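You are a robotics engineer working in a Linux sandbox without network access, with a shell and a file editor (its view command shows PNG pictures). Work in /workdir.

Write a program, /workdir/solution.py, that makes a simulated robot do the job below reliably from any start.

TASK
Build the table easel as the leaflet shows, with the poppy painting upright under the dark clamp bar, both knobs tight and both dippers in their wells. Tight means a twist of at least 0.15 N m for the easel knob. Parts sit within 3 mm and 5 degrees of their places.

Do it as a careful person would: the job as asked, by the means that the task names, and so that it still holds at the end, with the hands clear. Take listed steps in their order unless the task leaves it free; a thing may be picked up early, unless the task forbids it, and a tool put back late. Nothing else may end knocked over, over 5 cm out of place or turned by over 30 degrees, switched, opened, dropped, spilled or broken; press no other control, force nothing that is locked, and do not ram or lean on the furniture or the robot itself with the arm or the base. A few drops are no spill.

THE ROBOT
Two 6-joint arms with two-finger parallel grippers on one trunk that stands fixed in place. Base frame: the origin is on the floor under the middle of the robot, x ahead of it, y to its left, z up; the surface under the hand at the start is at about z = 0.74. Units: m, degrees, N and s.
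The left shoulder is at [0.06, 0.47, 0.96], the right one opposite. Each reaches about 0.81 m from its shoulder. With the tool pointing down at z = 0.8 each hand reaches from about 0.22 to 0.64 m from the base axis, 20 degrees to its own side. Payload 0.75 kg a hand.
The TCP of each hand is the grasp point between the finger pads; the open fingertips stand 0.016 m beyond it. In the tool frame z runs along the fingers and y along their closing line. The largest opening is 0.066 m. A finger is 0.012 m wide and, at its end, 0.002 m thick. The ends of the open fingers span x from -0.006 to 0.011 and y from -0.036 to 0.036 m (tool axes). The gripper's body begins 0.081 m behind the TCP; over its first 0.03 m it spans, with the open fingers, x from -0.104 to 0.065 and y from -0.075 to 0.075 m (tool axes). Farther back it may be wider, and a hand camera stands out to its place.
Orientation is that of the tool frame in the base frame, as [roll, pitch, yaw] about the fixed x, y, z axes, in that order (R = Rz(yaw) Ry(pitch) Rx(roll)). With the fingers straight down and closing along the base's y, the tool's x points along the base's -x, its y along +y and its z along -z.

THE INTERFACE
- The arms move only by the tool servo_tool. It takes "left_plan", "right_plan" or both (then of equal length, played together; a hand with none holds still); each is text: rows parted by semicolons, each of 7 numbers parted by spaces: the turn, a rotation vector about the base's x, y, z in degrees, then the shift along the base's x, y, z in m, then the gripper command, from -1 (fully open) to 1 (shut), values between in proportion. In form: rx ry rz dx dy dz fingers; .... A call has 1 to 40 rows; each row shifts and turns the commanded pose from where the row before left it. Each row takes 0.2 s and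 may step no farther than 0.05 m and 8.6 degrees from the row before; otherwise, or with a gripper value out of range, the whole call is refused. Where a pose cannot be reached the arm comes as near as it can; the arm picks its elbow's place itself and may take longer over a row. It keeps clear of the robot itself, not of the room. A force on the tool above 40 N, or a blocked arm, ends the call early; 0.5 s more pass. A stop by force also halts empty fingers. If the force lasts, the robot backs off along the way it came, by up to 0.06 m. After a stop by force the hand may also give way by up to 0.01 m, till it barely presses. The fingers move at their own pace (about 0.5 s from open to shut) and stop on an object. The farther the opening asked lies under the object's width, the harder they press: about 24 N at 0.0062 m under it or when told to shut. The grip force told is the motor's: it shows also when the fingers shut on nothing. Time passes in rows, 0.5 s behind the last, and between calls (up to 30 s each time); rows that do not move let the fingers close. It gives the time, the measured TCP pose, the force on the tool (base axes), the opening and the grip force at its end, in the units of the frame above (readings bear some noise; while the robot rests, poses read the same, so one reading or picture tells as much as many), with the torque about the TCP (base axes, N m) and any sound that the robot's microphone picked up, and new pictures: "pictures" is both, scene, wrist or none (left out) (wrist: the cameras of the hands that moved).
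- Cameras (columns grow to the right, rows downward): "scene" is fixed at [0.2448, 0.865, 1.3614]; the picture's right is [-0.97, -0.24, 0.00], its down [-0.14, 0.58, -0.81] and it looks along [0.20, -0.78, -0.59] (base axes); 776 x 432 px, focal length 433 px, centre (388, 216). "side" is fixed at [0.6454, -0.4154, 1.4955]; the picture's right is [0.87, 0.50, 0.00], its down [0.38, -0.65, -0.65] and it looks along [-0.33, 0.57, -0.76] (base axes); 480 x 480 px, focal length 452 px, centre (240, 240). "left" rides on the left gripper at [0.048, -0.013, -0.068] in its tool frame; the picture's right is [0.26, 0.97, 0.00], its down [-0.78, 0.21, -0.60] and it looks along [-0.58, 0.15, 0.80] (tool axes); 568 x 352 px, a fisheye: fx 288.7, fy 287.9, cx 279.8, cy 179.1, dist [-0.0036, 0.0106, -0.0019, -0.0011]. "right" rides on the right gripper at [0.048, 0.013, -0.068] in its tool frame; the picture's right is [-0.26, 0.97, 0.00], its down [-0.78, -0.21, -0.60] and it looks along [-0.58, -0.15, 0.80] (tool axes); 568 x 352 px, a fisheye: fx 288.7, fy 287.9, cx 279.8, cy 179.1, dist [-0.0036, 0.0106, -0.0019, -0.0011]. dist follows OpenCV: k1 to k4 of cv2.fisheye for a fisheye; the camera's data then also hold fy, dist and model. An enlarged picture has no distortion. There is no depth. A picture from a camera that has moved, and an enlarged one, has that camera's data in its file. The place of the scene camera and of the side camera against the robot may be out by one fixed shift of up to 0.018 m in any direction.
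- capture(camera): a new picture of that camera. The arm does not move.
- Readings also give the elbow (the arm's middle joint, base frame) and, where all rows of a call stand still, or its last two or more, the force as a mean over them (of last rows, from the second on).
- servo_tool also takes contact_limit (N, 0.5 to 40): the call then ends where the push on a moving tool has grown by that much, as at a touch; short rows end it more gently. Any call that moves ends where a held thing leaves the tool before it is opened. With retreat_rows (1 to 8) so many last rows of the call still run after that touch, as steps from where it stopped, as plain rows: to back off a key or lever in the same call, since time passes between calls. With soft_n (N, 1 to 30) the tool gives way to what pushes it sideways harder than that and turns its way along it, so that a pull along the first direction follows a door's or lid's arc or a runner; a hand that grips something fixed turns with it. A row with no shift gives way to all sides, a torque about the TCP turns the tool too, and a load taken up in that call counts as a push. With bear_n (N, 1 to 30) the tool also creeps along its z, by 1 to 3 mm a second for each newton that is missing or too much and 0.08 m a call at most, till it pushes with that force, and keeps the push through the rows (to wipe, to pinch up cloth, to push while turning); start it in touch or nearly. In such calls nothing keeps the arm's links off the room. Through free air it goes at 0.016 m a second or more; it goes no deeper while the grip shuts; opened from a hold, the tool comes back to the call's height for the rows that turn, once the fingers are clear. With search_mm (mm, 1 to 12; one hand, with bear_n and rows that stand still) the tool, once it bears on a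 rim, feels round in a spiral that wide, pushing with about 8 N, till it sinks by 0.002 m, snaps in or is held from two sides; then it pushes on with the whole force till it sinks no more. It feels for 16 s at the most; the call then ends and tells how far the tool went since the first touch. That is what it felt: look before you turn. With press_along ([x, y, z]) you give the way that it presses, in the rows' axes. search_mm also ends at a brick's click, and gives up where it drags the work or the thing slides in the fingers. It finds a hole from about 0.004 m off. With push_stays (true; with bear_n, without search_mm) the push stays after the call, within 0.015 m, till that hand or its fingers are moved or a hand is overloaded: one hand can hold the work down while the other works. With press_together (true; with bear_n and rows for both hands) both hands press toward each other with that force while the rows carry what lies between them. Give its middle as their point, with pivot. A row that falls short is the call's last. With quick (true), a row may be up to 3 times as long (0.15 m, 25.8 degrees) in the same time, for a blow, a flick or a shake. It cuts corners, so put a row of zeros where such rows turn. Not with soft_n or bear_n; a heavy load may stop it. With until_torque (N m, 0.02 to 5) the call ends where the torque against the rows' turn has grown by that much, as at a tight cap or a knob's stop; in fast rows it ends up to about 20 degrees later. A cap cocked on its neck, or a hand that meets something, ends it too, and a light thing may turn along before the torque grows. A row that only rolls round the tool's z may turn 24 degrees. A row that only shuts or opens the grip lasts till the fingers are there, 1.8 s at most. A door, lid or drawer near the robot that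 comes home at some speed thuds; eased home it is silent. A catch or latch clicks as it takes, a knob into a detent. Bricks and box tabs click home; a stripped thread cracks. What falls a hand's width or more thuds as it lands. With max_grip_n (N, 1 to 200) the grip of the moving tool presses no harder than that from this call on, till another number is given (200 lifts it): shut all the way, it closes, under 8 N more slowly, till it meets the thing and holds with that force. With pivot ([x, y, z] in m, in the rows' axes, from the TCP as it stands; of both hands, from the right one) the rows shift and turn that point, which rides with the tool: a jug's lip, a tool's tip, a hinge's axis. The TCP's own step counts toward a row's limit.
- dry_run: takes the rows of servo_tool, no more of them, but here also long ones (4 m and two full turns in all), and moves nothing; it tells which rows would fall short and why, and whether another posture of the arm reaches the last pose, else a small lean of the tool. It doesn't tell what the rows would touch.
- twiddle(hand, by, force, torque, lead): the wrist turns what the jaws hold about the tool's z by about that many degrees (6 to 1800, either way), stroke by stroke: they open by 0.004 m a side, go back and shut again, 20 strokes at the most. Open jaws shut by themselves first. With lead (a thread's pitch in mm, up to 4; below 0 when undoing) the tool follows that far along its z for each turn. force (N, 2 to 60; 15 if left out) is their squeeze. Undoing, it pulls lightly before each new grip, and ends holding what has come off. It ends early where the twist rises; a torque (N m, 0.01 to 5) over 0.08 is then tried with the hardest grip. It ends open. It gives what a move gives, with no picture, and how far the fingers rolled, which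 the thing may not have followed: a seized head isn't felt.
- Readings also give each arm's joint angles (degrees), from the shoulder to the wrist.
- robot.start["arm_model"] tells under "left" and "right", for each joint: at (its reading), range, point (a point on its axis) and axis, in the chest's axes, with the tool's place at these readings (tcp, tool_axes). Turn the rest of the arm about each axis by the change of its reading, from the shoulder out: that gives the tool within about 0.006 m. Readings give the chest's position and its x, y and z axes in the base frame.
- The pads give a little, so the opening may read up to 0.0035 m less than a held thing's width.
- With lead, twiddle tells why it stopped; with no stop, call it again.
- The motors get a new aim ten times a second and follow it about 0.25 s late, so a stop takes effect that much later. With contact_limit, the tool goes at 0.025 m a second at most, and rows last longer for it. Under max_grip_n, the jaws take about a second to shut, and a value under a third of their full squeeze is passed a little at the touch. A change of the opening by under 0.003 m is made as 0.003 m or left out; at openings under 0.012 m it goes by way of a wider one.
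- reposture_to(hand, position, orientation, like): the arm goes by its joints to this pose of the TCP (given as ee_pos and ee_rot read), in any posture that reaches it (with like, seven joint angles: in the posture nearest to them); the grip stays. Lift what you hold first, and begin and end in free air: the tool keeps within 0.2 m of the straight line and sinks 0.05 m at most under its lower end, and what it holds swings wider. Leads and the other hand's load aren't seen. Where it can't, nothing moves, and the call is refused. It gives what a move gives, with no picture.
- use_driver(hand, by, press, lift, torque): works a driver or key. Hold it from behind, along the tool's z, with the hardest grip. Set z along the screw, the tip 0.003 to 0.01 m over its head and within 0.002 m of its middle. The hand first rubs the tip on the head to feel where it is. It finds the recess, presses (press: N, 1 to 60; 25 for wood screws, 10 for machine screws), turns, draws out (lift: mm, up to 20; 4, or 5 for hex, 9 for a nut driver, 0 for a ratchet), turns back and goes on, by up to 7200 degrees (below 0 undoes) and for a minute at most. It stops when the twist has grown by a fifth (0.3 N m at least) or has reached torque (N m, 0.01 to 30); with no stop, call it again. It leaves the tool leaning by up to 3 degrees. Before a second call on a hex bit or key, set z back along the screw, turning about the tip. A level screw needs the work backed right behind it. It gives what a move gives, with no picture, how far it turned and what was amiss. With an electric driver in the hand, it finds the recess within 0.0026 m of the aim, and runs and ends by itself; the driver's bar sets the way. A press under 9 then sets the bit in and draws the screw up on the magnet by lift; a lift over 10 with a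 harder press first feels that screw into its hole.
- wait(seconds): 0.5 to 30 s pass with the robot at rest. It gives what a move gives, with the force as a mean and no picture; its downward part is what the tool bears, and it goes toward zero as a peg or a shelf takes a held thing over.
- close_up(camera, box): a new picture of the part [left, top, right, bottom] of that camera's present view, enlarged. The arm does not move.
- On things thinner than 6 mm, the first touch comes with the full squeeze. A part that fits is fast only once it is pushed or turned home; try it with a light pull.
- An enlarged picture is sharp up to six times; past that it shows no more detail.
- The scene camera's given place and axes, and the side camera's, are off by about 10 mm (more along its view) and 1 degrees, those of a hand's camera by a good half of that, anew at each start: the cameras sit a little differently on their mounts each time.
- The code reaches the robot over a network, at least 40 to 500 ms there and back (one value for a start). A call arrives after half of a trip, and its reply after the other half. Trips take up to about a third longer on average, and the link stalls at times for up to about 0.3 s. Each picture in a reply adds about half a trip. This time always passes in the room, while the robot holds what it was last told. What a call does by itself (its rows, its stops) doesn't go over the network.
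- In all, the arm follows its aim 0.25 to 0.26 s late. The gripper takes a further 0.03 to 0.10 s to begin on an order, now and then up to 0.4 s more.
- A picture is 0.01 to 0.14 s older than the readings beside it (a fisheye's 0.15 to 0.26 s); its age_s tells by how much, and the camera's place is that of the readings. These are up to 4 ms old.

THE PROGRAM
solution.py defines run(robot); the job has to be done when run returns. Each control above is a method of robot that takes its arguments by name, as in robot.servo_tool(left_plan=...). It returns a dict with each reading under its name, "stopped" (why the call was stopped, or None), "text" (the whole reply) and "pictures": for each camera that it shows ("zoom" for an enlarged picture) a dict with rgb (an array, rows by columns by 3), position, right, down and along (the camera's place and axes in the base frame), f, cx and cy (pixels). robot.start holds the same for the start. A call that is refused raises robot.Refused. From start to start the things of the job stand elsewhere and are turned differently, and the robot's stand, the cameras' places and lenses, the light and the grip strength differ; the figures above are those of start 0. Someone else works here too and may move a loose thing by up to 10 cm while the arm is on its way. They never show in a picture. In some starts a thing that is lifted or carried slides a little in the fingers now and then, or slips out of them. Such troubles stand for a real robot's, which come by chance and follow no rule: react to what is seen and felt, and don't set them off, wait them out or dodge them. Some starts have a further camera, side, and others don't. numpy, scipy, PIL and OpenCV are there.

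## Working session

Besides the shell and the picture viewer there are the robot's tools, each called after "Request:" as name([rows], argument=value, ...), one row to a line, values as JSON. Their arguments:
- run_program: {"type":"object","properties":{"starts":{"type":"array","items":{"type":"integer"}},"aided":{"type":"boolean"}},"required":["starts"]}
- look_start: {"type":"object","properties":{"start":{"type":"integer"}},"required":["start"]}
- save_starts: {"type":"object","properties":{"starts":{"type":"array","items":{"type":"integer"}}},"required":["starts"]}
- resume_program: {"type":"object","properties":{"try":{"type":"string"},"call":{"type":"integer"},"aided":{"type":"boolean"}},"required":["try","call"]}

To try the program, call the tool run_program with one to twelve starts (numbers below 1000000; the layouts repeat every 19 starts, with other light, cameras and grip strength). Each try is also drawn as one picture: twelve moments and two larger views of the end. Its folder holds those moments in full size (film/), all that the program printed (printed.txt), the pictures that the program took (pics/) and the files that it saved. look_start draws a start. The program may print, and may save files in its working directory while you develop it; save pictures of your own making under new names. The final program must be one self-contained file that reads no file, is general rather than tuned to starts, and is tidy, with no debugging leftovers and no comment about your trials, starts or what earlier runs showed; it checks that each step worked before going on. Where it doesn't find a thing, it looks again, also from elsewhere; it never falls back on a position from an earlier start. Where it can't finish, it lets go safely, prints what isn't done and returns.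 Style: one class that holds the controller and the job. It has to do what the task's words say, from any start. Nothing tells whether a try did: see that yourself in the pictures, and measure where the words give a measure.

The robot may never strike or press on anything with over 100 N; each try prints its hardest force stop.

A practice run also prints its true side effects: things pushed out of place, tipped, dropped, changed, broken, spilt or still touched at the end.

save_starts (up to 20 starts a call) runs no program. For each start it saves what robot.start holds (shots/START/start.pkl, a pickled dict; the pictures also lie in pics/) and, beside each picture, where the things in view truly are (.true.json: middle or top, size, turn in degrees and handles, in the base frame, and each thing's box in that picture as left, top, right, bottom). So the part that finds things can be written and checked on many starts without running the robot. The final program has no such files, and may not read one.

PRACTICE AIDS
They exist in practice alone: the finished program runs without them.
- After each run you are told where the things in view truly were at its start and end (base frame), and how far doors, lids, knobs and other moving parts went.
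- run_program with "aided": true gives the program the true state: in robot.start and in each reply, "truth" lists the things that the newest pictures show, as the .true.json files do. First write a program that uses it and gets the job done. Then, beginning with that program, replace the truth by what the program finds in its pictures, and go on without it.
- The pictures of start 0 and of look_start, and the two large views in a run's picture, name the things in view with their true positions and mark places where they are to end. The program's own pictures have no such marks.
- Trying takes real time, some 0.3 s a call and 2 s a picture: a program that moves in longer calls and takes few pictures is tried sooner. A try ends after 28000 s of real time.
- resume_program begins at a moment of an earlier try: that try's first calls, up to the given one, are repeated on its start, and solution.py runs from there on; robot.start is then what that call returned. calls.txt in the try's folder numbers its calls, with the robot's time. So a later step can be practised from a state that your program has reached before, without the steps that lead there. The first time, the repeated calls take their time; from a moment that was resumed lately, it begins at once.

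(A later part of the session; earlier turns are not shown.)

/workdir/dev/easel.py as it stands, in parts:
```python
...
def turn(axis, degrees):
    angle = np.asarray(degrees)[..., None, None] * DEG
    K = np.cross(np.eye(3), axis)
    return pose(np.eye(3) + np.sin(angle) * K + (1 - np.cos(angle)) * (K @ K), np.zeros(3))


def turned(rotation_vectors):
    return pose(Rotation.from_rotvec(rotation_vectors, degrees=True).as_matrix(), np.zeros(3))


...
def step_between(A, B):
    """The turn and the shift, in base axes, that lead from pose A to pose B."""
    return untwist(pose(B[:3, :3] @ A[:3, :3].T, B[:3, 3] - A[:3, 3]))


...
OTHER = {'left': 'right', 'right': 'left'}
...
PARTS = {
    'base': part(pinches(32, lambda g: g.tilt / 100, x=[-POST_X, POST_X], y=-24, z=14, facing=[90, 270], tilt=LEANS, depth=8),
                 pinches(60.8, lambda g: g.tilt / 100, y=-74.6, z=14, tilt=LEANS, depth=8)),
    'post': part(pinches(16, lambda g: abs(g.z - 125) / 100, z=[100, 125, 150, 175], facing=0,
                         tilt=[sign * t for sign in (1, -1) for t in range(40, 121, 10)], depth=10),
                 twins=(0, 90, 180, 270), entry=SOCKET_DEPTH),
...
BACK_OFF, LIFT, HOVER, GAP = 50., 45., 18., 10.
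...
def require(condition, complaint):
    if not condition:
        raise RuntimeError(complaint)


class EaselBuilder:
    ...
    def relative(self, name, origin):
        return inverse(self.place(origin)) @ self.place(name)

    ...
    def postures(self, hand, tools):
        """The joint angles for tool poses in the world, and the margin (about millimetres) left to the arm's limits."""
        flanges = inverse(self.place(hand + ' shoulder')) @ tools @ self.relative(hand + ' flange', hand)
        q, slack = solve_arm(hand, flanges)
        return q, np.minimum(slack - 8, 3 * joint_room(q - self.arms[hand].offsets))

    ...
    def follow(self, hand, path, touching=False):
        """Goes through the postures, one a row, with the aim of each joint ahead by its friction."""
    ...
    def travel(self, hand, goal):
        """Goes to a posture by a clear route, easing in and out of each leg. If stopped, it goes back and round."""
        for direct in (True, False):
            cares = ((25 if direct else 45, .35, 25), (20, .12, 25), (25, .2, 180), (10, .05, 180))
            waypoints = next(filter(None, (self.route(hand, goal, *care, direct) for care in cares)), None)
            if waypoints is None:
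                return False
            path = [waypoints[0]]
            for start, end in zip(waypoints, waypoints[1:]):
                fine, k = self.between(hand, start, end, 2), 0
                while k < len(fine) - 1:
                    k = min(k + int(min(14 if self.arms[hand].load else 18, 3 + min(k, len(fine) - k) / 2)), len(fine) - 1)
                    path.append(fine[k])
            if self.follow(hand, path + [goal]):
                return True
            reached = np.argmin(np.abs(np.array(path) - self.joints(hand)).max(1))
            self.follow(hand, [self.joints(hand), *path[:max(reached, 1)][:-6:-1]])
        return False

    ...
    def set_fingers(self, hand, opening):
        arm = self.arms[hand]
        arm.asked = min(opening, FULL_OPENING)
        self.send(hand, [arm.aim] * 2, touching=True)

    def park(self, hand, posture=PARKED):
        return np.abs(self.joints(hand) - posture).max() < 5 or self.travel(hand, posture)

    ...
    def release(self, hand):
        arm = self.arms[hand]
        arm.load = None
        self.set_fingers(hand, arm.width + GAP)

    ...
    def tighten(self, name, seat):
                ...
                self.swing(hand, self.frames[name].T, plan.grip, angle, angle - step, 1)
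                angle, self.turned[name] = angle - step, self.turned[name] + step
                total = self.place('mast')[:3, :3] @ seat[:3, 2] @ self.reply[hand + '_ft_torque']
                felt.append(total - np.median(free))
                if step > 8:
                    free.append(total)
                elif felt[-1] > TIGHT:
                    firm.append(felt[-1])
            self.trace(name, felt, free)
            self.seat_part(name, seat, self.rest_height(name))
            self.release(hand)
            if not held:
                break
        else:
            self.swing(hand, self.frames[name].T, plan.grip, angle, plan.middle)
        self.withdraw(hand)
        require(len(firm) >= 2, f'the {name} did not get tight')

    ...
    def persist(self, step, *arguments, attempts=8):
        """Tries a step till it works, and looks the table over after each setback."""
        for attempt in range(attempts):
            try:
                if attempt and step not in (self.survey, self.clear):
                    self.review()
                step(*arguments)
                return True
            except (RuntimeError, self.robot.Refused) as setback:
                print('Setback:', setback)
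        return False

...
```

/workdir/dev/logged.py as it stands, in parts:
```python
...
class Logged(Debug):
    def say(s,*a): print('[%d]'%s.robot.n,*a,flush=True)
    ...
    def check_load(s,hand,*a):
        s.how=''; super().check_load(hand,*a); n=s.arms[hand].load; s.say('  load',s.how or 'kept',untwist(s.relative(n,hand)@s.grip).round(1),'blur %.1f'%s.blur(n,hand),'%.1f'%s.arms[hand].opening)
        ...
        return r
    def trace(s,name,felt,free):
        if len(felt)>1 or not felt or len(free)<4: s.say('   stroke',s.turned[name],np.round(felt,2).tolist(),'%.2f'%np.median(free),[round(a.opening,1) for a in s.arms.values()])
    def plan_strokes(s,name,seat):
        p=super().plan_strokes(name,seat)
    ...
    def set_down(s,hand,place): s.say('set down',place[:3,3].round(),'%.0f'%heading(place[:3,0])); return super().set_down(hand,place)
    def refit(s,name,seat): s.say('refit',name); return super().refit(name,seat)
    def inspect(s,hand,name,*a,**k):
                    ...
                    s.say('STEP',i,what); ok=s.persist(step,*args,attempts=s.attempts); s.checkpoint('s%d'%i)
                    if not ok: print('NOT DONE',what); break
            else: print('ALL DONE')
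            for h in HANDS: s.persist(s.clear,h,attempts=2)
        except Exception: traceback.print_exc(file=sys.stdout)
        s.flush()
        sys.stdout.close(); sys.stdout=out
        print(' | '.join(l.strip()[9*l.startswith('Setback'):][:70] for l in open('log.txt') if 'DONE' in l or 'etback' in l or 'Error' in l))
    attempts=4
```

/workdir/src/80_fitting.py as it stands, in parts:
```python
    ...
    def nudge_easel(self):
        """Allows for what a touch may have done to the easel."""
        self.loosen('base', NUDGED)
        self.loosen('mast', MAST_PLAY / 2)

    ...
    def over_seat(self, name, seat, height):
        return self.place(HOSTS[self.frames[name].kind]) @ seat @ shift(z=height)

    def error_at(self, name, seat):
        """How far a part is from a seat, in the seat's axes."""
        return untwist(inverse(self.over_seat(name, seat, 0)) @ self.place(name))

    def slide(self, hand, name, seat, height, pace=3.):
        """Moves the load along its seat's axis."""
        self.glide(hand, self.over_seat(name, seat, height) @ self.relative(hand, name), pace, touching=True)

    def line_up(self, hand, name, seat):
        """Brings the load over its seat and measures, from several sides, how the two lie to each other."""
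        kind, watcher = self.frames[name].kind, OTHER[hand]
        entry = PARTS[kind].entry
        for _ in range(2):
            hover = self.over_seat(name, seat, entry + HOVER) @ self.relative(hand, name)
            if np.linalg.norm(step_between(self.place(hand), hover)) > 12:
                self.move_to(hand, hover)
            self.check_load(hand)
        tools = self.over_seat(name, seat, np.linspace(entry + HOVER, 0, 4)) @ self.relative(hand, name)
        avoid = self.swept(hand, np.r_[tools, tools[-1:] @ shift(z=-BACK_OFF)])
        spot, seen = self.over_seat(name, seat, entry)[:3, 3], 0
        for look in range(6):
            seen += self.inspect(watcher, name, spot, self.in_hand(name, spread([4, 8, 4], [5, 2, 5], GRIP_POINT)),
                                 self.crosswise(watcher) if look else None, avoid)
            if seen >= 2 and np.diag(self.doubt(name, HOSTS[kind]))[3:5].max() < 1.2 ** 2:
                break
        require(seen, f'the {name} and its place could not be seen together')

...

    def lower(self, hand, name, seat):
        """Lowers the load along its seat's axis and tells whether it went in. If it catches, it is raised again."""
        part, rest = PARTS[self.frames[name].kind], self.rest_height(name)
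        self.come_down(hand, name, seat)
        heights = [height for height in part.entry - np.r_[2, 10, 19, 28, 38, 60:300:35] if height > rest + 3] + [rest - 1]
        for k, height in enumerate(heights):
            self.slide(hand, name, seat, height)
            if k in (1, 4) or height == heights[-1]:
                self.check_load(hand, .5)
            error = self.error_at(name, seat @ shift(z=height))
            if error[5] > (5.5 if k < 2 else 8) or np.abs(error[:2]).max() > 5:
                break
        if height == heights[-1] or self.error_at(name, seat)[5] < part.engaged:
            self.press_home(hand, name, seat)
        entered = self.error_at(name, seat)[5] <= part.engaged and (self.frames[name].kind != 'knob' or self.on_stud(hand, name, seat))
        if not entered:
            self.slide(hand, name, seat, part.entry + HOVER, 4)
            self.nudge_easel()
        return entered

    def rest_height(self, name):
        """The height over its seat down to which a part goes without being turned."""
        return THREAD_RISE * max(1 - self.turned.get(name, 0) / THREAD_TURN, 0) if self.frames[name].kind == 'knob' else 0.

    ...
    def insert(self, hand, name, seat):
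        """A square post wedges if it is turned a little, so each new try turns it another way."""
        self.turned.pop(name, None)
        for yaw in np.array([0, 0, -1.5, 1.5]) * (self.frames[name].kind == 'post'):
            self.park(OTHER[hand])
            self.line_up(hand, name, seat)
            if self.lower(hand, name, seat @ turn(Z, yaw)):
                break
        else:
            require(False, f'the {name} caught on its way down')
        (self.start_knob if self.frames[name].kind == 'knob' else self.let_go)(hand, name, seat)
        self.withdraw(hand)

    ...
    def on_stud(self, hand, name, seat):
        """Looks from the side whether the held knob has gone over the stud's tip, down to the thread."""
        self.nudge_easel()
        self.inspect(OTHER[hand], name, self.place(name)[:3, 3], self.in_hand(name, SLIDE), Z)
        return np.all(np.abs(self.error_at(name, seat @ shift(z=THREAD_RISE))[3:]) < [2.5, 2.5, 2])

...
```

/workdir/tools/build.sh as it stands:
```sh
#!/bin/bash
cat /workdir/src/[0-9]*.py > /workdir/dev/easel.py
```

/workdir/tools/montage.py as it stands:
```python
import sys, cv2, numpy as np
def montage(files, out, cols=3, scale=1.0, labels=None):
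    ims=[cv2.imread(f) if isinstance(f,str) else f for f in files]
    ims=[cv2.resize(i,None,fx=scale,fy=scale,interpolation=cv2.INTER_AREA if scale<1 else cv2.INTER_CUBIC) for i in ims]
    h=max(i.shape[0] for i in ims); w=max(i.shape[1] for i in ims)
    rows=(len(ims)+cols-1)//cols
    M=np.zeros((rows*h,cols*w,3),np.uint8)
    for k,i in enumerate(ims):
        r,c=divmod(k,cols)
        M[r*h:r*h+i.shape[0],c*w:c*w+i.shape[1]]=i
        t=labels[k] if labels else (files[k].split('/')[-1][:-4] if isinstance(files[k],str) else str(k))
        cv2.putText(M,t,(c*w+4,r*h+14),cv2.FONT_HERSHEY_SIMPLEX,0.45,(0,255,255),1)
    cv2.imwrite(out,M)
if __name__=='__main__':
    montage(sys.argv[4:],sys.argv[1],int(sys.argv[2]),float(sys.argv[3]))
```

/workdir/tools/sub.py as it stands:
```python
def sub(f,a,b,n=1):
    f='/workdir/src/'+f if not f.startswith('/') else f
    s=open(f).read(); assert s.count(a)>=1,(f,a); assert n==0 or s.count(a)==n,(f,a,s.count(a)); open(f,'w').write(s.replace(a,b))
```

```bash
cd /workdir && python3 - <<'E'
import sys; sys.path.insert(0,'tools')
from sub import sub
sub('80_fitting.py','''        """A square post wedges if it is turned a little, so each new try turns it another way."""
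        self.turned.pop(name, None)
        for yaw in np.array([0, 0, -1.5, 1.5]) * (self.frames[name].kind == 'post'):
            self.park(OTHER[hand])
            self.line_up(hand, name, seat)
            if self.lower(hand, name, seat @ turn(Z, yaw)):
                break
        else:
            require(False, f'the {name} caught on its way down')
        (self''','''        self.turned.pop(name, None)
        self.park(OTHER[hand])
        self.line_up(hand, name, seat)
        self.lower(hand, name, seat)
        (self''')
sub('80_fitting.py','''        entered = self.error_at(name, seat)[5] <= part.engaged and (self.frames[name].kind != 'knob' or self.on_stud(hand, name, seat))
        if not entered:
            self.slide(hand, name, seat, part.entry + HOVER, 4)
            self.nudge_easel()
        return entered
''','''        if self.error_at(name, seat)[5] > part.engaged or kind == 'knob' and not self.on_stud(hand, name, seat):
            self.slide(hand, name, seat, part.entry + HOVER, 4)
            require(False, f'the {name} caught on its way down')
''')
sub('80_fitting.py','''    def lower(self, hand, name, seat):
        """Lowers the load along its seat's axis and tells whether it went in. If it catches, it is raised again."""
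        part, rest = PARTS[self.frames[name].kind], self.rest_height(name)
''','''    def wiggle(self, hand, name, seat, height):
        """Turns the load slowly to and fro for as long as it stays behind the height that it is sent to."""
        for start, end in ((0, 2), (2, 0), (0, -2), (-2, 0), (0, 4), (4, -4), (-4, 0)):
            if self.error_at(name, seat)[5] > height + 2.5:
                tools = self.over_seat(name, seat, height) @ turn(Z, np.linspace(start, end, abs(end - start) * 5 // 2 + 1))
                self.follow(hand, self.postures(hand, tools @ self.relative(hand, name))[0], touching=True)

    def lower(self, hand, name, seat):
        """Lowers the load along its seat's axis. If it catches before it is well in, it is raised again."""
        kind = self.frames[name].kind
        part, rest = PARTS[kind], self.rest_height(name)
''')
sub('80_fitting.py','np.r_[2, 10, 19, 28, 38, 60:300:35]','np.r_[2, 8, 18, 28, 38, 60:300:35]')
sub('80_fitting.py','''            if k in (1, 4) or height == heights[-1]:
''','''            if k == 1 and kind == 'post':
                self.wiggle(hand, name, seat, height)
            if k in (1, 4) or height == heights[-1]:
''')
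sub('80_fitting.py','''        """Brings the load over its seat and measures, from several sides, how the two lie to each other."""
        kind, watcher = self.frames[name].kind, OTHER[hand]
        entry = PARTS[kind].entry
''','''        """Brings the load over its seat and measures, from several sides, how the two lie to each other.
        A post is then held lightly, so that its tapered end can find the socket."""
        kind, watcher = self.frames[name].kind, OTHER[hand]
        entry = PARTS[kind].entry
        self.set_fingers(hand, 0)
''')
sub('80_fitting.py','''            self.check_load(hand)
        tools = self.over_seat''','''            self.check_load(hand)
        if kind == 'post':
            self.set_fingers(hand, self.arms[hand].width - 1.8)
        tools = self.over_seat''')
sub('/workdir/dev/logged.py','''    def refit(s,''','''    def wiggle(s,hand,name,seat,h):
        n=s.robot.n; super().wiggle(hand,name,seat,h)
        if n!=s.robot.n: s.say('      wiggled',s.robot.n-n,s.error_at(name,seat).round(1))
    def calibrate(s,hand):
        T=s.frames[hand+' camera'].T; r=super().calibrate(hand); s.say('calibrated',hand,r,step_between(T,s.frames[hand+' camera'].T).round(1)); return r
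    def refit(s,''')
E
tools/build.sh; python3 tools/lint.py; grep -n -E "dipper|etback|found|seated|lowered|inspect|refit" runs/044_start63/printed.txt | sed -n '/STEP 14/,$p' | cut -c1-170 | head -70
```

```text
no attr trace 2001
lines 2173 longest 146
268:[1054] STEP 14 fitting the dipper
269:[1054] pick dipper 1 right skew 0 merit 2.80 [-4. -1. 36.] [ 0.17  0.04 -0.98]
274:[1077]   inspect False [1.21 0.99 1.75 1.04 1.12 0.72]
275:[1081]   inspect True [0.5  0.51 1.74 0.56 0.31 0.43]
276:[1084]   inspect True [0.48 0.48 1.74 0.49 0.28 0.41]
277:[1085]       settle dipper 1 True 1 made good 5.1 [ 0.1  0.4  0.3 -0.9  1.4 -5. ]
285:[1097]   lowered [ 0.6 -0.8  0.1  4.4  1.9  5.2] [-3.8, -5.6, 6.2]
286:[1104]   inspect False [0.7  0.5  0.5  0.4  0.5  3.31]
287:[1107]   inspect False [0.7  0.5  0.5  0.4  0.5  3.31]
288:[1110]   inspect False [0.7  0.5  0.5  0.4  0.5  3.31]
289:[1113]   inspect True [1.07 1.28 2.06 0.86 2.31 1.55]
290:[1116]   inspect True [2.87 2.72 2.87 1.78 1.92 2.11]
291:[1116]   seated False [ 8.1  1.3 -0.   1.1 -0.5 -5.5]
292:[1116] refit dipper 1
294:Setback: the dipper 1 is not where it was seen
295:[1146] search ['dipper 1']
296:[1146]    found dipper 1 0.44  [ 396. -143.  768.] up [0. 0. 1.] yaw 80 5
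298:[1160] pick dipper 2 right skew 0 merit 2.80 [ 4.  1. 36.] [-0.17 -0.04 -0.98]
305:[1189]   inspect False [1.99 1.63 2.23 0.93 1.24 1.04]
306:[1189]   inspect False [1.99 1.63 2.23 0.93 1.24 1.04]
307:[1189]   inspect False [1.99 1.63 2.23 0.93 1.24 1.04]
308:[1193]   inspect False [1.99 1.63 2.23 0.93 1.23 1.04]
309:[1193]   inspect False [1.99 1.63 2.23 0.93 1.23 1.04]
310:[1193]   inspect False [1.99 1.63 2.23 0.93 1.23 1.04]
311:Setback: the dipper 2 and its place could not be seen together
312:[1207] search ['dipper 1']
313:[1207]    found dipper 1 0.36 askew [175. -79. 757.] up [-0.18 -0.11  0.98] yaw 154 5
314:[1237] searched; lost {'dipper 1'}
317:[1246]   inspect False [1.12 0.81 4.69 0.72 0.77 0.71]
318:[1250]   inspect False [1.12 0.81 4.69 0.72 0.77 0.71]
319:[1254]   inspect True [2.95 4.11 6.15 2.45 0.98 3.17]
320:[1257]   inspect False [2.95 4.11 6.15 2.45 0.98 3.17]
321:[1260]   inspect True [2.19 3.51 6.15 1.56 0.49 2.26]
322:[1263]   inspect False [2.19 3.51 6.15 1.56 0.49 2.26]
323:[1265]       settle dipper 2 False 2 made good 12.5 [ 0.4 -0.7 -0.5  7.7 -2.9 10.5]
329:[1281]   lowered [-0.1  0.5  0.1  0.1 -1.8 21.6] [7.5, 7.3, -7.0]
330:Setback: the dipper 2 caught on its way down
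331:[1295] search ['dipper 1']
332:[1295]    found dipper 1 0.29  [ 163. -130.  759.] up [0. 0. 1.] yaw -0 5
333:[1325] searched; lost {'dipper 1'}
334:Setback: the grip on the dipper 2 cannot be changed for one that seats it
336:NOT DONE fitting the dipper
339:Setback: the dipper 2 does not stand where it was put
```

```bash
cd /workdir && grep -h -A25 -E "STEP 1[45]" runs/044_start*/printed.txt runs/033_start*/printed.txt | grep -E "lowered|seated|slid" | cut -c1-110 | head -150
```

```text
[870]       slid 9 [ 0.4 -0.1  0.4 -0.3  0.6 -0.4] [-0.2, -1.9, 3.5]
[871]       slid -1 [0.2 0.1 0.2 0.7 1.  1. ] [-4.4, 5.5, 5.7]
[874]       slid -3 [ 0.4 -0.   0.4  0.8  1.2  2.8] [-1.0, -1.3, 13.2]
[874]   lowered [ 0.4 -0.   0.4  0.8  1.2 -0.2] [-1.0, -1.3, 13.2]
[881]   seated True [-0.5 -0.1  0.  -0.   0.5 -1.3]
[918]       slid 9 [ 0.   0.3 -0.3 -0.2  0.5  0.8] [0.4, 3.4, 2.1]
[919]       slid -1 [ 0.2  0.8 -0.2 -2.1  1.   3.3] [-3.2, -6.5, 4.6]
[922]       slid -3 [ 0.3  0.4 -0.1  0.8  0.7  2.9] [-5.2, -14.5, 5.8]
[922]   lowered [ 0.3  0.4 -0.1  0.8  0.7 -0.1] [-5.2, -14.5, 5.8]
[929]   seated True [-0.2  0.1  0.  -0.1  0.2 -1.6]
[1007]       slid 9 [ 0.1 -0.2 -0.2  0.7  0.6  0.3] [1.3, 1.2, 1.8]
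[1008]       slid -1 [ 0.2 -0.5 -0.2  1.5  1.1  3. ] [-0.2, -0.8, 6.9]
[1011]       slid -3 [ 0.5 -0.5 -0.   1.5  1.3  4.3] [-5.4, -6.5, 6.8]
[1011]   lowered [ 0.5 -0.5 -0.   1.5  1.3  1.3] [-5.4, -6.5, 6.8]
[1027]   seated True [-0.2  0.1  0.  -0.2 -0.1 -0.4]
[1064]       slid 9 [ 0.   0.1  0.2 -0.1 -0.1  0.4] [-0.9, -3.1, 4.4]
[1065]       slid -1 [ 0.8 -0.2 -0.2  1.2  2.7  6.7] [-3.0, -2.6, 7.4]
[1068]       slid 0 [ 0.7 -0.6 -0.2  2.3  4.6  4.4] [3.9, 5.5, 5.4]
[1069]       slid -5 [ 0.9 -0.8  0.   2.5  4.6  7.6] [3.4, 3.9, 8.6]
[1069]   lowered [ 0.9 -0.8  0.   2.5  4.6  3.1] [3.4, 3.9, 8.6]
[1079]   seated True [ 0.3 -0.  -0.  -0.1 -0.3  1.3]
[958]       slid 9 [-0.1  0.1 -0.1 -0.2 -0.9  0.4] [1.0, -0.6, 1.9]
[959]       slid -1 [-0.  -0.  -0.2 -0.1 -0.6  0.9] [0.6, -0.5, 3.3]
[962]       slid -3 [ 0.  -0.2 -0.2  0.3 -0.4  2.1] [-1.3, 1.0, 6.3]
[962]   lowered [ 0.  -0.2 -0.2  0.3 -0.4 -0.9] [-1.3, 1.0, 6.3]
[970]   seated True [ 0.5  0.   0.   0.1 -0.2 -0.4]
[1018]       slid 9 [ 0.   0.3  0.1 -1.2 -0.1 -0.1] [-2.6, -4.4, 1.3]
[1019]       slid -1 [ 0.1 -0.1  0.1 -0.3  0.7  2.8] [-1.5, -4.9, 2.9]
[1022]       slid -3 [ 0.1 -0.2  0.1 -0.2  1.1  4.7] [-5.3, -6.7, 4.2]
[1022]   lowered [ 0.1 -0.2  0.1 -0.2  1.1  1.7] [-5.3, -6.7, 4.2]
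[1041]   seated True [-3.1 -0.1  0.3  0.5 -0.9 -2.5]
[1083]       slid 9 [ 0.3 -0.6 -0.1  2.2  1.2  3.1] [-3.0, -4.6, 2.3]
[1084]       slid -1 [ 0.5 -1.4  0.2  5.2  1.9 13.4] [-6.6, -8.6, 9.1]
[1087]       slid 6 [ 0.4 -0.6  0.1  1.6  0.6  2. ] [0.2, -1.6, 2.5]
[1088]       slid -1 [ 0.1 -0.4 -0.   1.3  0.3  3.4] [-5.8, -6.3, 3.0]
[1088]   lowered [ 0.1 -0.4 -0.   1.3  0.3  2.5] [-5.8, -6.3, 3.0]
[1098]   seated True [ 2.  -3.5  0.   1.6  0.6 -1.8]
[1177]       slid 9 [ 0.   0.3 -0.2 -0.3 -0.4 -1.5] [-6.1, -9.1, 2.1]
[1178]       slid -1 [ 0.  -0.1 -0.1  0.3 -0.3  0.2] [2.0, 1.2, 4.9]
[1181]       slid -3 [ 0.2 -0.2  0.3  0.6  0.3  2.1] [-4.8, -4.9, 2.9]
[1181]   lowered [ 0.2 -0.2  0.3  0.6  0.3 -0.9] [-4.8, -4.9, 2.9]
[1092]       slid 9 [-0.1  0.1  0.1 -0.7 -0.7  0.4] [-7.7, -8.8, 3.7]
[1093]       slid -1 [ 0.6 -0.5  0.1  3.   1.   6.4] [2.0, 0.6, 7.6]
[1096]       slid -0 [ 0.5 -0.7 -0.1  3.1  1.   6.7] [9.8, 8.4, 1.8]
[1097]       slid -2 [ 0.6 -0.8  0.1  4.4  1.9  7.6] [-3.8, -5.6, 6.2]
[1097]   lowered [ 0.6 -0.8  0.1  4.4  1.9  5.2] [-3.8, -5.6, 6.2]
[1116]   seated False [ 8.1  1.3 -0.   1.1 -0.5 -5.5]
[932]       slid 9 [-0.1 -0.1 -0.1  0.5 -0.5 -1.4] [0.1, 0.9, 2.6]
[933]       slid -1 [ 0.3 -0.5 -0.2  1.4  0.2  0.8] [-1.1, 2.8, 7.9]
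[936]       slid -3 [ 0.6 -0.5 -0.2  2.1  1.8  2.6] [-4.4, 7.1, 8.1]
[936]   lowered [ 0.6 -0.5 -0.2  2.1  1.8 -0.4] [-4.4, 7.1, 8.1]
[943]   seated True [-0.3  0.1 -0.   0.2  0.4 -1.7]
[980]       slid 9 [-0.1  0.   0.2  0.4 -0.8 -0.2] [0.9, 3.0, 2.1]
[981]       slid -1 [-0.1 -0.1  0.1 -0.1  0.   1.8] [0.4, 1.8, 2.2]
[984]       slid -3 [-0.1  0.2  0.1  0.1 -0.   2.2] [3.4, 9.9, 11.2]
[984]   lowered [-0.1  0.2  0.1  0.1 -0.  -0.8] [3.4, 9.9, 11.2]
[995]   seated True [ 1.3  0.3  0.   0.9  0.8 -2.2]
[1057]       slid 9 [ 0.3 -0.3  0.3  1.1  1.2  3.4] [-5.8, -5.7, 6.7]
[1058]       slid -1 [ 0.7 -0.3  0.1  1.5  0.4  9.8] [-7.0, -8.1, 17.9]
[1061]       slid 3 [ 0.3 -0.5  0.2  1.6  0.5  6.1] [-12.0, -13.7, 10.4]
[1062]       slid 0 [ 0.5 -0.7  0.4  2.5  1.2  9. ] [-10.1, -11.3, 12.0]
[1063]       slid 30 [-0.   0.   0.3 -0.7  0.5 -4.7] [-0.8, -1.0, -3.9]
[1063]   lowered [-0.   0.   0.3 -0.7  0.5 25.3] [-0.8, -1.0, -3.9]
[1167]       slid 9 [ 0.5  0.1 -0.1  0.7  1.5  0.7] [-3.1, -2.5, 3.2]
[1168]       slid -1 [ 0.3  0.1 -0.2 -0.6  1.1  1.9] [-1.6, -2.8, 7.8]
[1171]       slid -3 [ 0.5 -0.   0.2 -0.   2.   3.8] [-7.4, -8.0, 6.3]
[1171]   lowered [ 0.5 -0.   0.2 -0.   2.   0.8] [-7.4, -8.0, 6.3]
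[1178]   seated True [-0.4 -0.3 -0.  -0.2  0.5 -0.3]
[1077]       slid 9 [ 0.4  0.4  0.1 -1.3  0.9 -1.2] [-11.9, -8.5, 1.3]
[1078]       slid -1 [ 0.2  0.5 -0.1 -0.6  0.5  0.3] [-3.1, -2.7, 4.4]
[1081]       slid -3 [ 0.2  0.3 -0.3 -0.4 -0.   2.6] [-4.1, -2.5, -0.7]
[1081]   lowered [ 0.2  0.3 -0.3 -0.4 -0.  -0.4] [-4.1, -2.5, -0.7]
[1088]   seated True [ 0.3  0.1  0.   0.2 -0.4 -0.4]
[1133]       slid 9 [-0.1  0.1  0.3 -0.  -0.4 -1.1] [-9.0, -5.9, 1.7]
[1134]       slid -1 [-0.3 -0.1  0.1  0.3 -1.6  0.5] [2.2, 1.7, 5.9]
[1137]       slid -3 [-0.2 -0.2  0.   0.6 -1.4  2.4] [-1.1, -2.0, 9.1]
[1137]   lowered [-0.2 -0.2  0.   0.6 -1.4 -0.6] [-1.1, -2.0, 9.1]
[1144]   seated True [ 1.6  2.4 -0.  -1.3  0.1  0.3]
[1225]       slid 9 [ 0.2 -0.3  0.1  1.4  0.9  2.7] [-4.0, -3.3, 1.6]
[1226]       slid -1 [ 0.1  0.2 -0.2 -0.2 -0.8  1.2] [0.3, 0.4, 4.0]
[1229]       slid -3 [ 0.2 -0.  -0.4  1.   0.2  2.8] [-12.4, -12.4, 6.5]
[1229]   lowered [ 0.2 -0.  -0.4  1.   0.2 -0.2] [-12.4, -12.4, 6.5]
[1236]   seated True [-0.3  0.1  0.   0.1  0.4 -0.4]
[1320]       slid 9 [-0.1  0.   0.1 -1.1  0.7 -0.1] [-0.5, -0.7, 2.6]
[1321]       slid -1 [ 0.  -0.   0.2 -0.3  1.   3.2] [-1.6, 1.5, 7.0]
[1324]       slid -3 [ 0.1 -0.2  0.1  0.3  1.5  5. ] [0.8, 1.3, 14.3]
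[1325]       slid -6 [ 0.2 -0.2 -0.1  0.2  1.7  8.1] [-3.5, -1.8, 16.1]
[1325]   lowered [ 0.2 -0.2 -0.1  0.2  1.7  2.1] [-3.5, -1.8, 16.1]
[924]       slid 9 [-0.   0.1 -0.  -0.4  0.6 -0.7] [2.5, 2.7, 1.8]
[925]       slid -1 [-0.  -0.3  0.2  0.9 -0.5  3. ] [-1.1, -1.4, 2.1]
[928]       slid -3 [-0.1 -0.4 -0.   1.  -0.5  2.9] [-2.1, -1.3, 5.8]
[928]   lowered [-0.1 -0.4 -0.   1.  -0.5 -0.1] [-2.1, -1.3, 5.8]
[935]   seated True [ 0.6 -0.2  0.   0.1 -0.1 -0.9]
[977]       slid 9 [-0.2 -0.3 -0.1  0.5 -1.6  1.7] [-4.8, -4.1, 1.5]
[978]       slid -1 [ 0.  -0.4 -0.3 -0.3  0.8  0.8] [2.0, 0.7, 2.9]
[981]       slid -3 [ 0.  -0.4 -0.1  0.7  0.6  3.2] [-7.9, -6.1, 3.6]
[981]   lowered [ 0.  -0.4 -0.1  0.7  0.6  0.2] [-7.9, -6.1, 3.6]
[988]   seated True [ 0.2 -1.   0.  -0.2  0.4 -1.2]
[1009]       slid 9 [ 0.1  0.1 -0.1  0.4  0.2 -0.4] [-8.9, -7.4, 2.6]
[1010]       slid -1 [-0.   0.1  0.   0.4  0.   1.2] [-1.3, -1.1, 4.5]
[1013]       slid -3 [ 0.3 -0.3 -0.2  1.4 -0.8  2.9] [3.8, 0.7, 12.0]
[1013]   lowered [ 0.3 -0.3 -0.2  1.4 -0.8 -0.1] [3.8, 0.7, 12.0]
[1020]   seated True [ 0.1 -0.2  0.   0.1 -0.2 -1.5]
[1059]       slid 9 [-0.1 -0.2 -0.   0.4 -0.6 -0. ] [2.4, 2.1, 2.5]
[1060]       slid -1 [-0.2 -0.3 -0.2  0.1 -0.7  1.2] [-1.6, -0.9, 6.5]
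[1063]       slid -3 [ 0.1 -0.1 -0.2  0.3 -0.7  3.2] [-5.5, -5.2, 4.6]
[1063]   lowered [ 0.1 -0.1 -0.2  0.3 -0.7  0.2] [-5.5, -5.2, 4.6]
[1070]   seated True [ 0.4 -0.1 -0.   0.  -0.3 -0.4]
[1143]       slid 9 [ 0.4 -0.3 -0.4  1.3  0.9  1.9] [1.9, 1.1, 1.9]
[1144]       slid -1 [ 1.  -0.4 -0.4  2.5  2.9  9.2] [-6.1, -7.3, 11.5]
[1147]       slid 2 [ 0.8 -0.3 -0.2  2.1  2.3  5.7] [0.6, -1.8, 6.8]
[1148]       slid -1 [ 0.7 -0.3 -0.1  2.2  2.6  9.1] [-5.2, -6.7, 9.4]
[1149]       slid 30 [ 0.2 -0.1  0.   0.2  0.4 -2.7] [4.1, 3.9, -2.1]
[1149]   lowered [ 0.2 -0.1  0.   0.2  0.4 27.3] [4.1, 3.9, -2.1]
[1267]       slid 9 [ 0.  -0.1  0.2 -0.9 -0.1 -1. ] [-0.9, -1.6, 2.0]
[1268]       slid -1 [ 0.1  0.1 -0.1  0.   0.5  1.6] [-3.0, -2.9, 2.9]
[1271]       slid -3 [ 0.2  0.  -0.1  0.2  0.5  1.6] [1.5, 3.8, 10.6]
[1271]   lowered [ 0.2  0.  -0.1  0.2  0.5 -1.4] [1.5, 3.8, 10.6]
[1287]   seated True [-0.1  0.1 -0.   0.2  0.5 -0.2]
[1014]       slid 9 [-0.3 -0.2 -0.2  2.1 -0.9  2.4] [-0.4, -1.3, 1.8]
[1015]       slid -1 [ 0.2 -0.8 -0.4  1.9 -0.1  8.3] [0.8, -2.9, 11.2]
[1018]       slid 3 [-0.1 -0.5 -0.4  1.1 -0.3  6.1] [-12.2, -14.5, 7.2]
[1019]       slid -0 [-0.1 -0.4 -0.2  1.2 -0.5  9. ] [-7.1, -9.7, 9.0]
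[1020]       slid 30 [ 0.4  0.5 -0.3 -0.3  2.9 -7.1] [1.0, 0.0, -4.5]
[1020]   lowered [ 0.4  0.5 -0.3 -0.3  2.9 22.9] [1.0, 0.0, -4.5]
[1105]       slid 9 [-0.4 -0.4  0.   1.7 -1.1  2. ] [-0.9, -1.6, 4.4]
[1106]       slid -1 [-0.5 -0.5  0.1  1.5 -1.4 10.6] [-8.5, -11.6, 14.6]
[1109]       slid 3 [-0.5 -0.6  0.   2.4 -2.2  5.9] [-8.0, -7.3, 7.8]
[1110]       slid -0 [-0.4 -0.7 -0.   2.5 -1.4  8.3] [0.1, -3.4, 15.1]
[1111]       slid 30 [-0.1 -0.2  0.1  1.4 -0.3 -3.5] [-1.1, -0.7, -3.9]
[1111]   lowered [-0.1 -0.2  0.1  1.4 -0.3 26.5] [-1.1, -0.7, -3.9]
[1059]       slid 9 [ 0.  -0.1  0.2 -0.5  0.1 -1.2] [-5.5, -7.3, 2.0]
[1060]       slid -1 [ 0.1 -0.4  0.   1.3  0.3  1.4] [-1.2, -1.4, 3.5]
[1063]       slid -3 [ 0.2 -0.5  0.   1.5  0.5  3. ] [-0.3, -2.1, 5.7]
[1063]   lowered [ 0.2 -0.5  0.   1.5  0.5  0. ] [-0.3, -2.1, 5.7]
[1070]   seated True [-0.2  0.4  0.   0.3  0.1 -1.1]
[1109]       slid 9 [-0.   0.2 -0.1 -0.5 -0.6 -0.9] [-0.1, -0.1, 2.1]
[1110]       slid -1 [-0.   0.1 -0.1 -0.4 -0.4  0. ] [-2.3, -3.0, 4.5]
[1113]       slid -3 [-0.   0.1  0.1 -0.2 -0.4  1.9] [-0.4, -1.0, 7.5]
[1113]   lowered [-0.   0.1  0.1 -0.2 -0.4 -1.1] [-0.4, -1.0, 7.5]
[1120]   seated True [ 0.2 -0.   0.   0.  -0.  -0.6]
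[1059]       slid 9 [-0.1  0.   0.1 -1.  -0.  -2.7] [-7.7, -9.0, 1.7]
[1060]       slid -1 [ 0.2 -0.1 -0.2  0.4  0.7  1. ] [-4.0, -4.9, 4.1]
[1063]       slid -3 [ 0.3 -0.3 -0.2  0.9  1.   2.9] [1.2, 2.2, 6.4]
[1063]   lowered [ 0.3 -0.3 -0.2  0.9  1.  -0.1] [1.2, 2.2, 6.4]
[1070]   seated True [-0.2  0.1 -0.   0.1 -0.1  0.5]
[1120]       slid 9 [0.6 0.1 0.2 1.5 1.  3.4] [-3.4, -3.9, 1.8]
[1121]       slid -1 [ 0.9 -0.2  0.2  1.1  1.9 10.7] [-8.6, -12.5, 16.8]
[1124]       slid 4 [0.6 0.  0.1 0.7 1.8 6.2] [-8.8, -12.6, 7.7]
[1125]       slid 1 [ 0.7 -0.1  0.1  1.   1.9  8.8] [-4.3, -7.6, 17.3]
```

```bash
cd /workdir && python3 - <<'E'
import sys; sys.path.insert(0,'tools')
from sub import sub
sub('80_fitting.py',"if k == 1 and kind == 'post':","if k == 1 and kind in ('post', 'dipper'):")
E
tools/build.sh; sed -n '/STEP 5/,/STEP 6/p' runs/044_start72/printed.txt | cut -c1-260; sed -n 80,100p runs/044_start72/calls.txt | cut -c1-200; awk '$1>=88 && $1<=97' runs/044_start72/sends.txt
```

```text
[77] STEP 5 standing the base
[77] site [441. -26.] 75 [-50.5, -27.2, -8.2, -9.0, -20.2, -20.2, -20.2, -8.9, -20.2, -20.3, -8.3, -12.4, -26.1, -9.1, -9.6] cpu 82
[77] stopover [431.  -2.]
[77] pick base right skew 0 merit 1.84 [-75. -30.  20.] [ 0.    0.34 -0.94]
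[89]   closed [ 0.2 -0.4 -0.2 -0.6 -0.2 -0.3] [ 0.  -0.2 -0.2 -0.7  0.  -0.5] 31.6 marks 43
[92]   load MOVED [-0.3  0.9 -0.2 -1.  -0.  -0.5] blur 2.3 31.6
[92] set down [431.  -2. 740.] 0
  !! call 93 servo_tool stopped in row 7 (right hand): the arm was blocked; the commanded pose is now the measured one []
  !! call 95 servo_tool stopped in row 7 (right hand): the force on the tool passed its limit at 40 N (the readings are from after the stop); the commanded pose is now the measured one []
[96]       no travel right [ 41.  62.  44.  16.  63. 130.] [ 52.  37.  86.  18.  42. 130.] [ 1. 30.]
Setback: the right arm found no clear way
[109] search []
[109] searched; lost set()
[109] set down [431.  -2. 740.] 0
[112]   load MOVED [-0.4  2.7 -0.2 -1.5 -0.1 -0.1] blur 4.4 31.6
[114]       settle base True 2 made good 7.4 [-0.1 -0.2  0.2  0.8  0.6  0.6]
[119] pick base right skew 0 merit 2.66 [-75. -21.  22.] [-0.  0. -1.]
[133]   closed [-0.  -0.1 -0.3 -0.6  0.2 -1. ] [ 0.2  0.4 -0.1 -0.2 -0.1 -0.4] 31.6 marks 57
[136]   load kept [ 0.2  0.4 -0.1 -0.2 -0.1 -0.4] blur 2.0 31.6
[136] set down [441. -26. 740.] 75
[139]   load kept [ 0.2  0.4 -0.1 -0.2 -0.1 -0.4] blur 2.2 31.6
== s5 call 145 t=357 cpu=178
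[145] STEP 6 fitting the post
80 248.0 s servo_tool
81 249.4 s wait
82 249.8 s capture
83 251.8 s servo_tool
84 253.2 s wait
85 253.6 s capture
86 255.7 s servo_tool
87 257.1 s servo_tool
88 258.5 s wait
89 258.9 s capture
90 262.6 s servo_tool
91 264.0 s wait
92 264.3 s capture
93 266.8 s servo_tool
94 268.7 s servo_tool
95 271.0 s servo_tool
96 272.5 s servo_tool
97 274.0 s servo_tool
98 275.4 s wait
99 275.8 s close_up
100 277.6 s wait
90 1 0 1 1 13 40.95 61.74 47.44 17.3 55.62 127.67 40.86 61.84 48.03 17.36 55.94 127.8 40.96 55.39 46.86 16.43 60.57 129.47 40.89 59.75 46.13 16.52 61.56 130.11 0.01 -4.25 -0.55 -0.81 4.52 1.56
93 1 0 0 1 11 40.96 57.55 46.23 16.4 61.66 130.21 40.9 59.68 46.11 16.52 61.52 130.13 51.69 35.68 86.42 18.27 41.45 130.94 43.76 55.75 58.51 16.51 55.03 130.12 10.65 -22.04 40.21 1.63 -19.71 0.72
94 1 0 1 1 5 43.76 54.68 58.21 16.51 54.9 130.12 43.76 55.75 58.51 16.51 55.03 130.12 40.75 59.68 45.41 16.4 61.62 130.03 40.67 61.47 44.71 16.58 62.14 130.11 -2.87 3.92 -12.4 -0.28 6.49 -0.12
95 1 0 0 1 16 40.52 61.47 44.01 16.46 62.24 130.03 40.67 61.47 44.71 16.58 62.14 130.11 51.69 35.67 86.42 18.27 41.45 130.94 39.86 60.63 47.96 16.36 63.9 128.52 12.1 -23.83 41.61 1.66 -23.04 1.25
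96 1 0 1 1 3 39.86 59.53 47.66 16.36 63.77 128.52 39.86 60.63 47.96 16.36 63.9 128.52 40.82 61.47 44.01 16.7 61.79 130.21 40.66 62.48 44.25 16.56 62.46 130.49 0.81 0.84 -3.25 0.22 -1.75 1.59
97 0 1 1 0 2 3.83 -25.72 93.36 2.69 90.22 1.1 4.02 -24.94 93.46 2.72 90.19 1.22 3.83 -25.72 93.36 2.69 90.22 1.1 4.02 -24.91 93.41 2.72 90.21 1.22 0.0 0.0 0.0 0.0 0.0 0.0
```

```bash
cd /workdir/runs/044_start72; ls v008* v009* v010* | tr '\n' ' '; python3 ../../tools/montage.py ../../view/a.png 3 1 v0089_right.jpg v0092_right.jpg v0099_scene.jpg v0101_scene.jpg v0105_side.jpg v0107_side.jpg; grep things printed.txt | cut -c1-500
```

```text
v0082_right.jpg v0085_right.jpg v0089_right.jpg v0092_right.jpg v0099_scene.jpg v0101_scene.jpg v0103_scene.jpg v0105_side.jpg v0107_side.jpg v0109_side.jpg [54] things base 577 -4 774 -4 | left board 511 253 752 -88 | right board 517 -284 760 -91 | painting 652 -286 825 -91 | ledge 475 -283 776 -91 | clamp bar 553 -285 772 -91 | post 1 500 293 772 2 | post 2 498 343 772 2 | head rail 512 233 771 2 | dipper 1 390 -332 769 28 | dipper 2 401 -175 769 -36 | knob 1 624 169 758 19 | knob 2 387 121 754 -163 LOST set()
```

View /workdir/view/a.png

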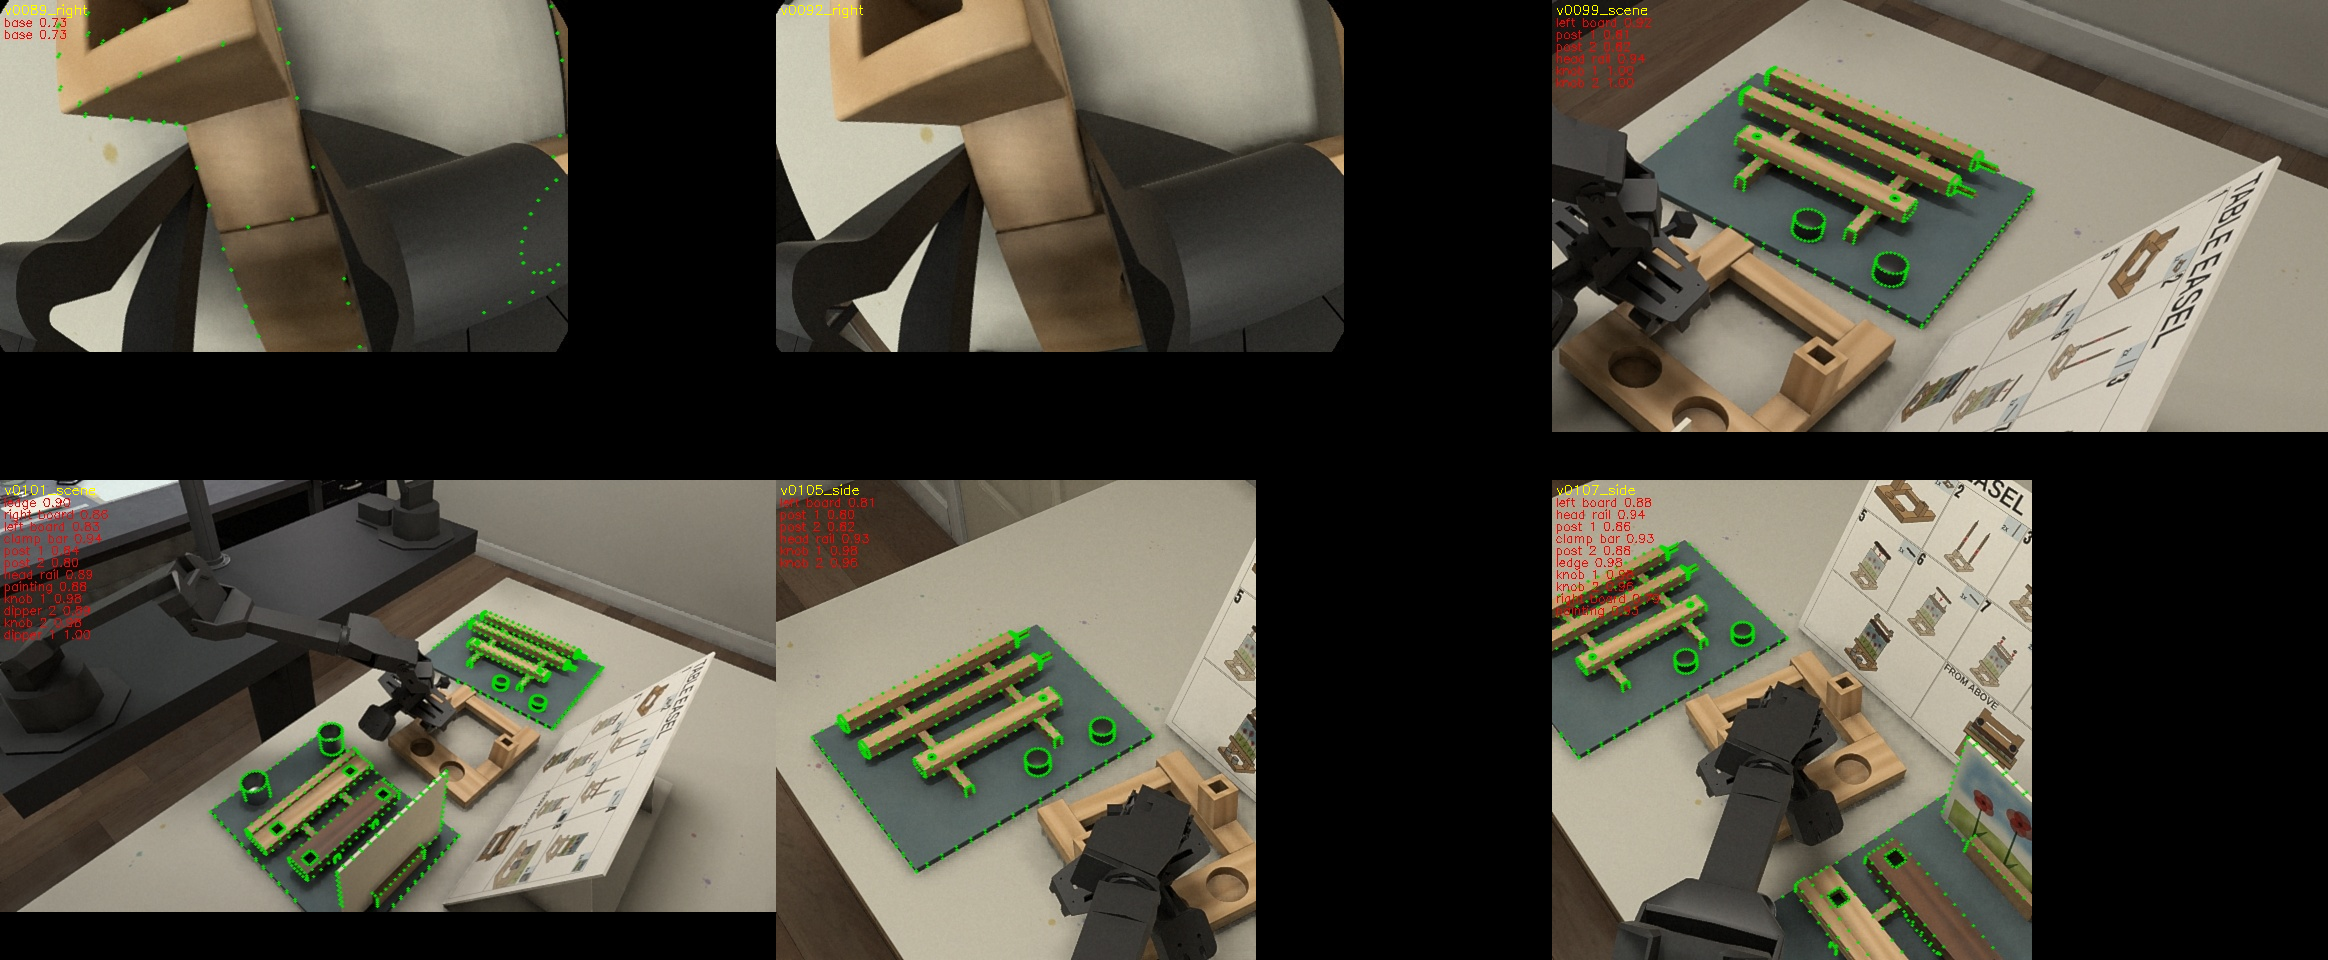

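```bash
cd /workdir && python3 - <<'E'
import sys; sys.path.insert(0,'tools')
from sub import sub
sub('60_motion.py','''            path = [waypoints[0]]
''','''            path, stride = [waypoints[0]], {None: 18, 'base': 8}.get(self.arms[hand].load, 14)
''')
sub('60_motion.py','min(14 if self.arms[hand].load else 18, 3 +','min(stride, 3 +')
sub('80_fitting.py','            self.trace(name, felt, free)\n','')
sub('90_job.py','except (RuntimeError, self.robot.Refused) as setback','except (RuntimeError, ValueError, LookupError, self.robot.Refused) as setback')
sub('/workdir/dev/logged.py','''    def trace(s,name,felt,free):
        if len(felt)>1 or not felt or len(free)<4: s.say('   stroke',s.turned[name],np.round(felt,2).tolist(),'%.2f'%np.median(free),[round(a.opening,1) for a in s.arms.values()])
''','''    def release(s,hand):
        f=sys._getframe(1)
        if f.f_code.co_name=='tighten':
            name,felt,free=(f.f_locals[k] for k in ('name','felt','free'))
            if len(felt)>1 or not felt or len(free)<4: s.say('   stroke',s.turned[name],np.round(felt,2).tolist(),'%.2f'%np.median(free),[round(a.opening,1) for a in s.arms.values()])
        super().release(hand)
    def persist(s,step,*args,**k):
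        def traced(*a):
            try: step(*a)
            except (ValueError,LookupError): traceback.print_exc(file=sys.stdout); raise
        return super().persist(step if step in (s.survey,s.clear) else traced,*args,**k)
''')
sub('/workdir/dev/logged.py','attempts=4','attempts=6')
E
tools/build.sh; python3 tools/lint.py; cp dev/easel.py solution.py
```

```text
lines 2172 longest 146
```

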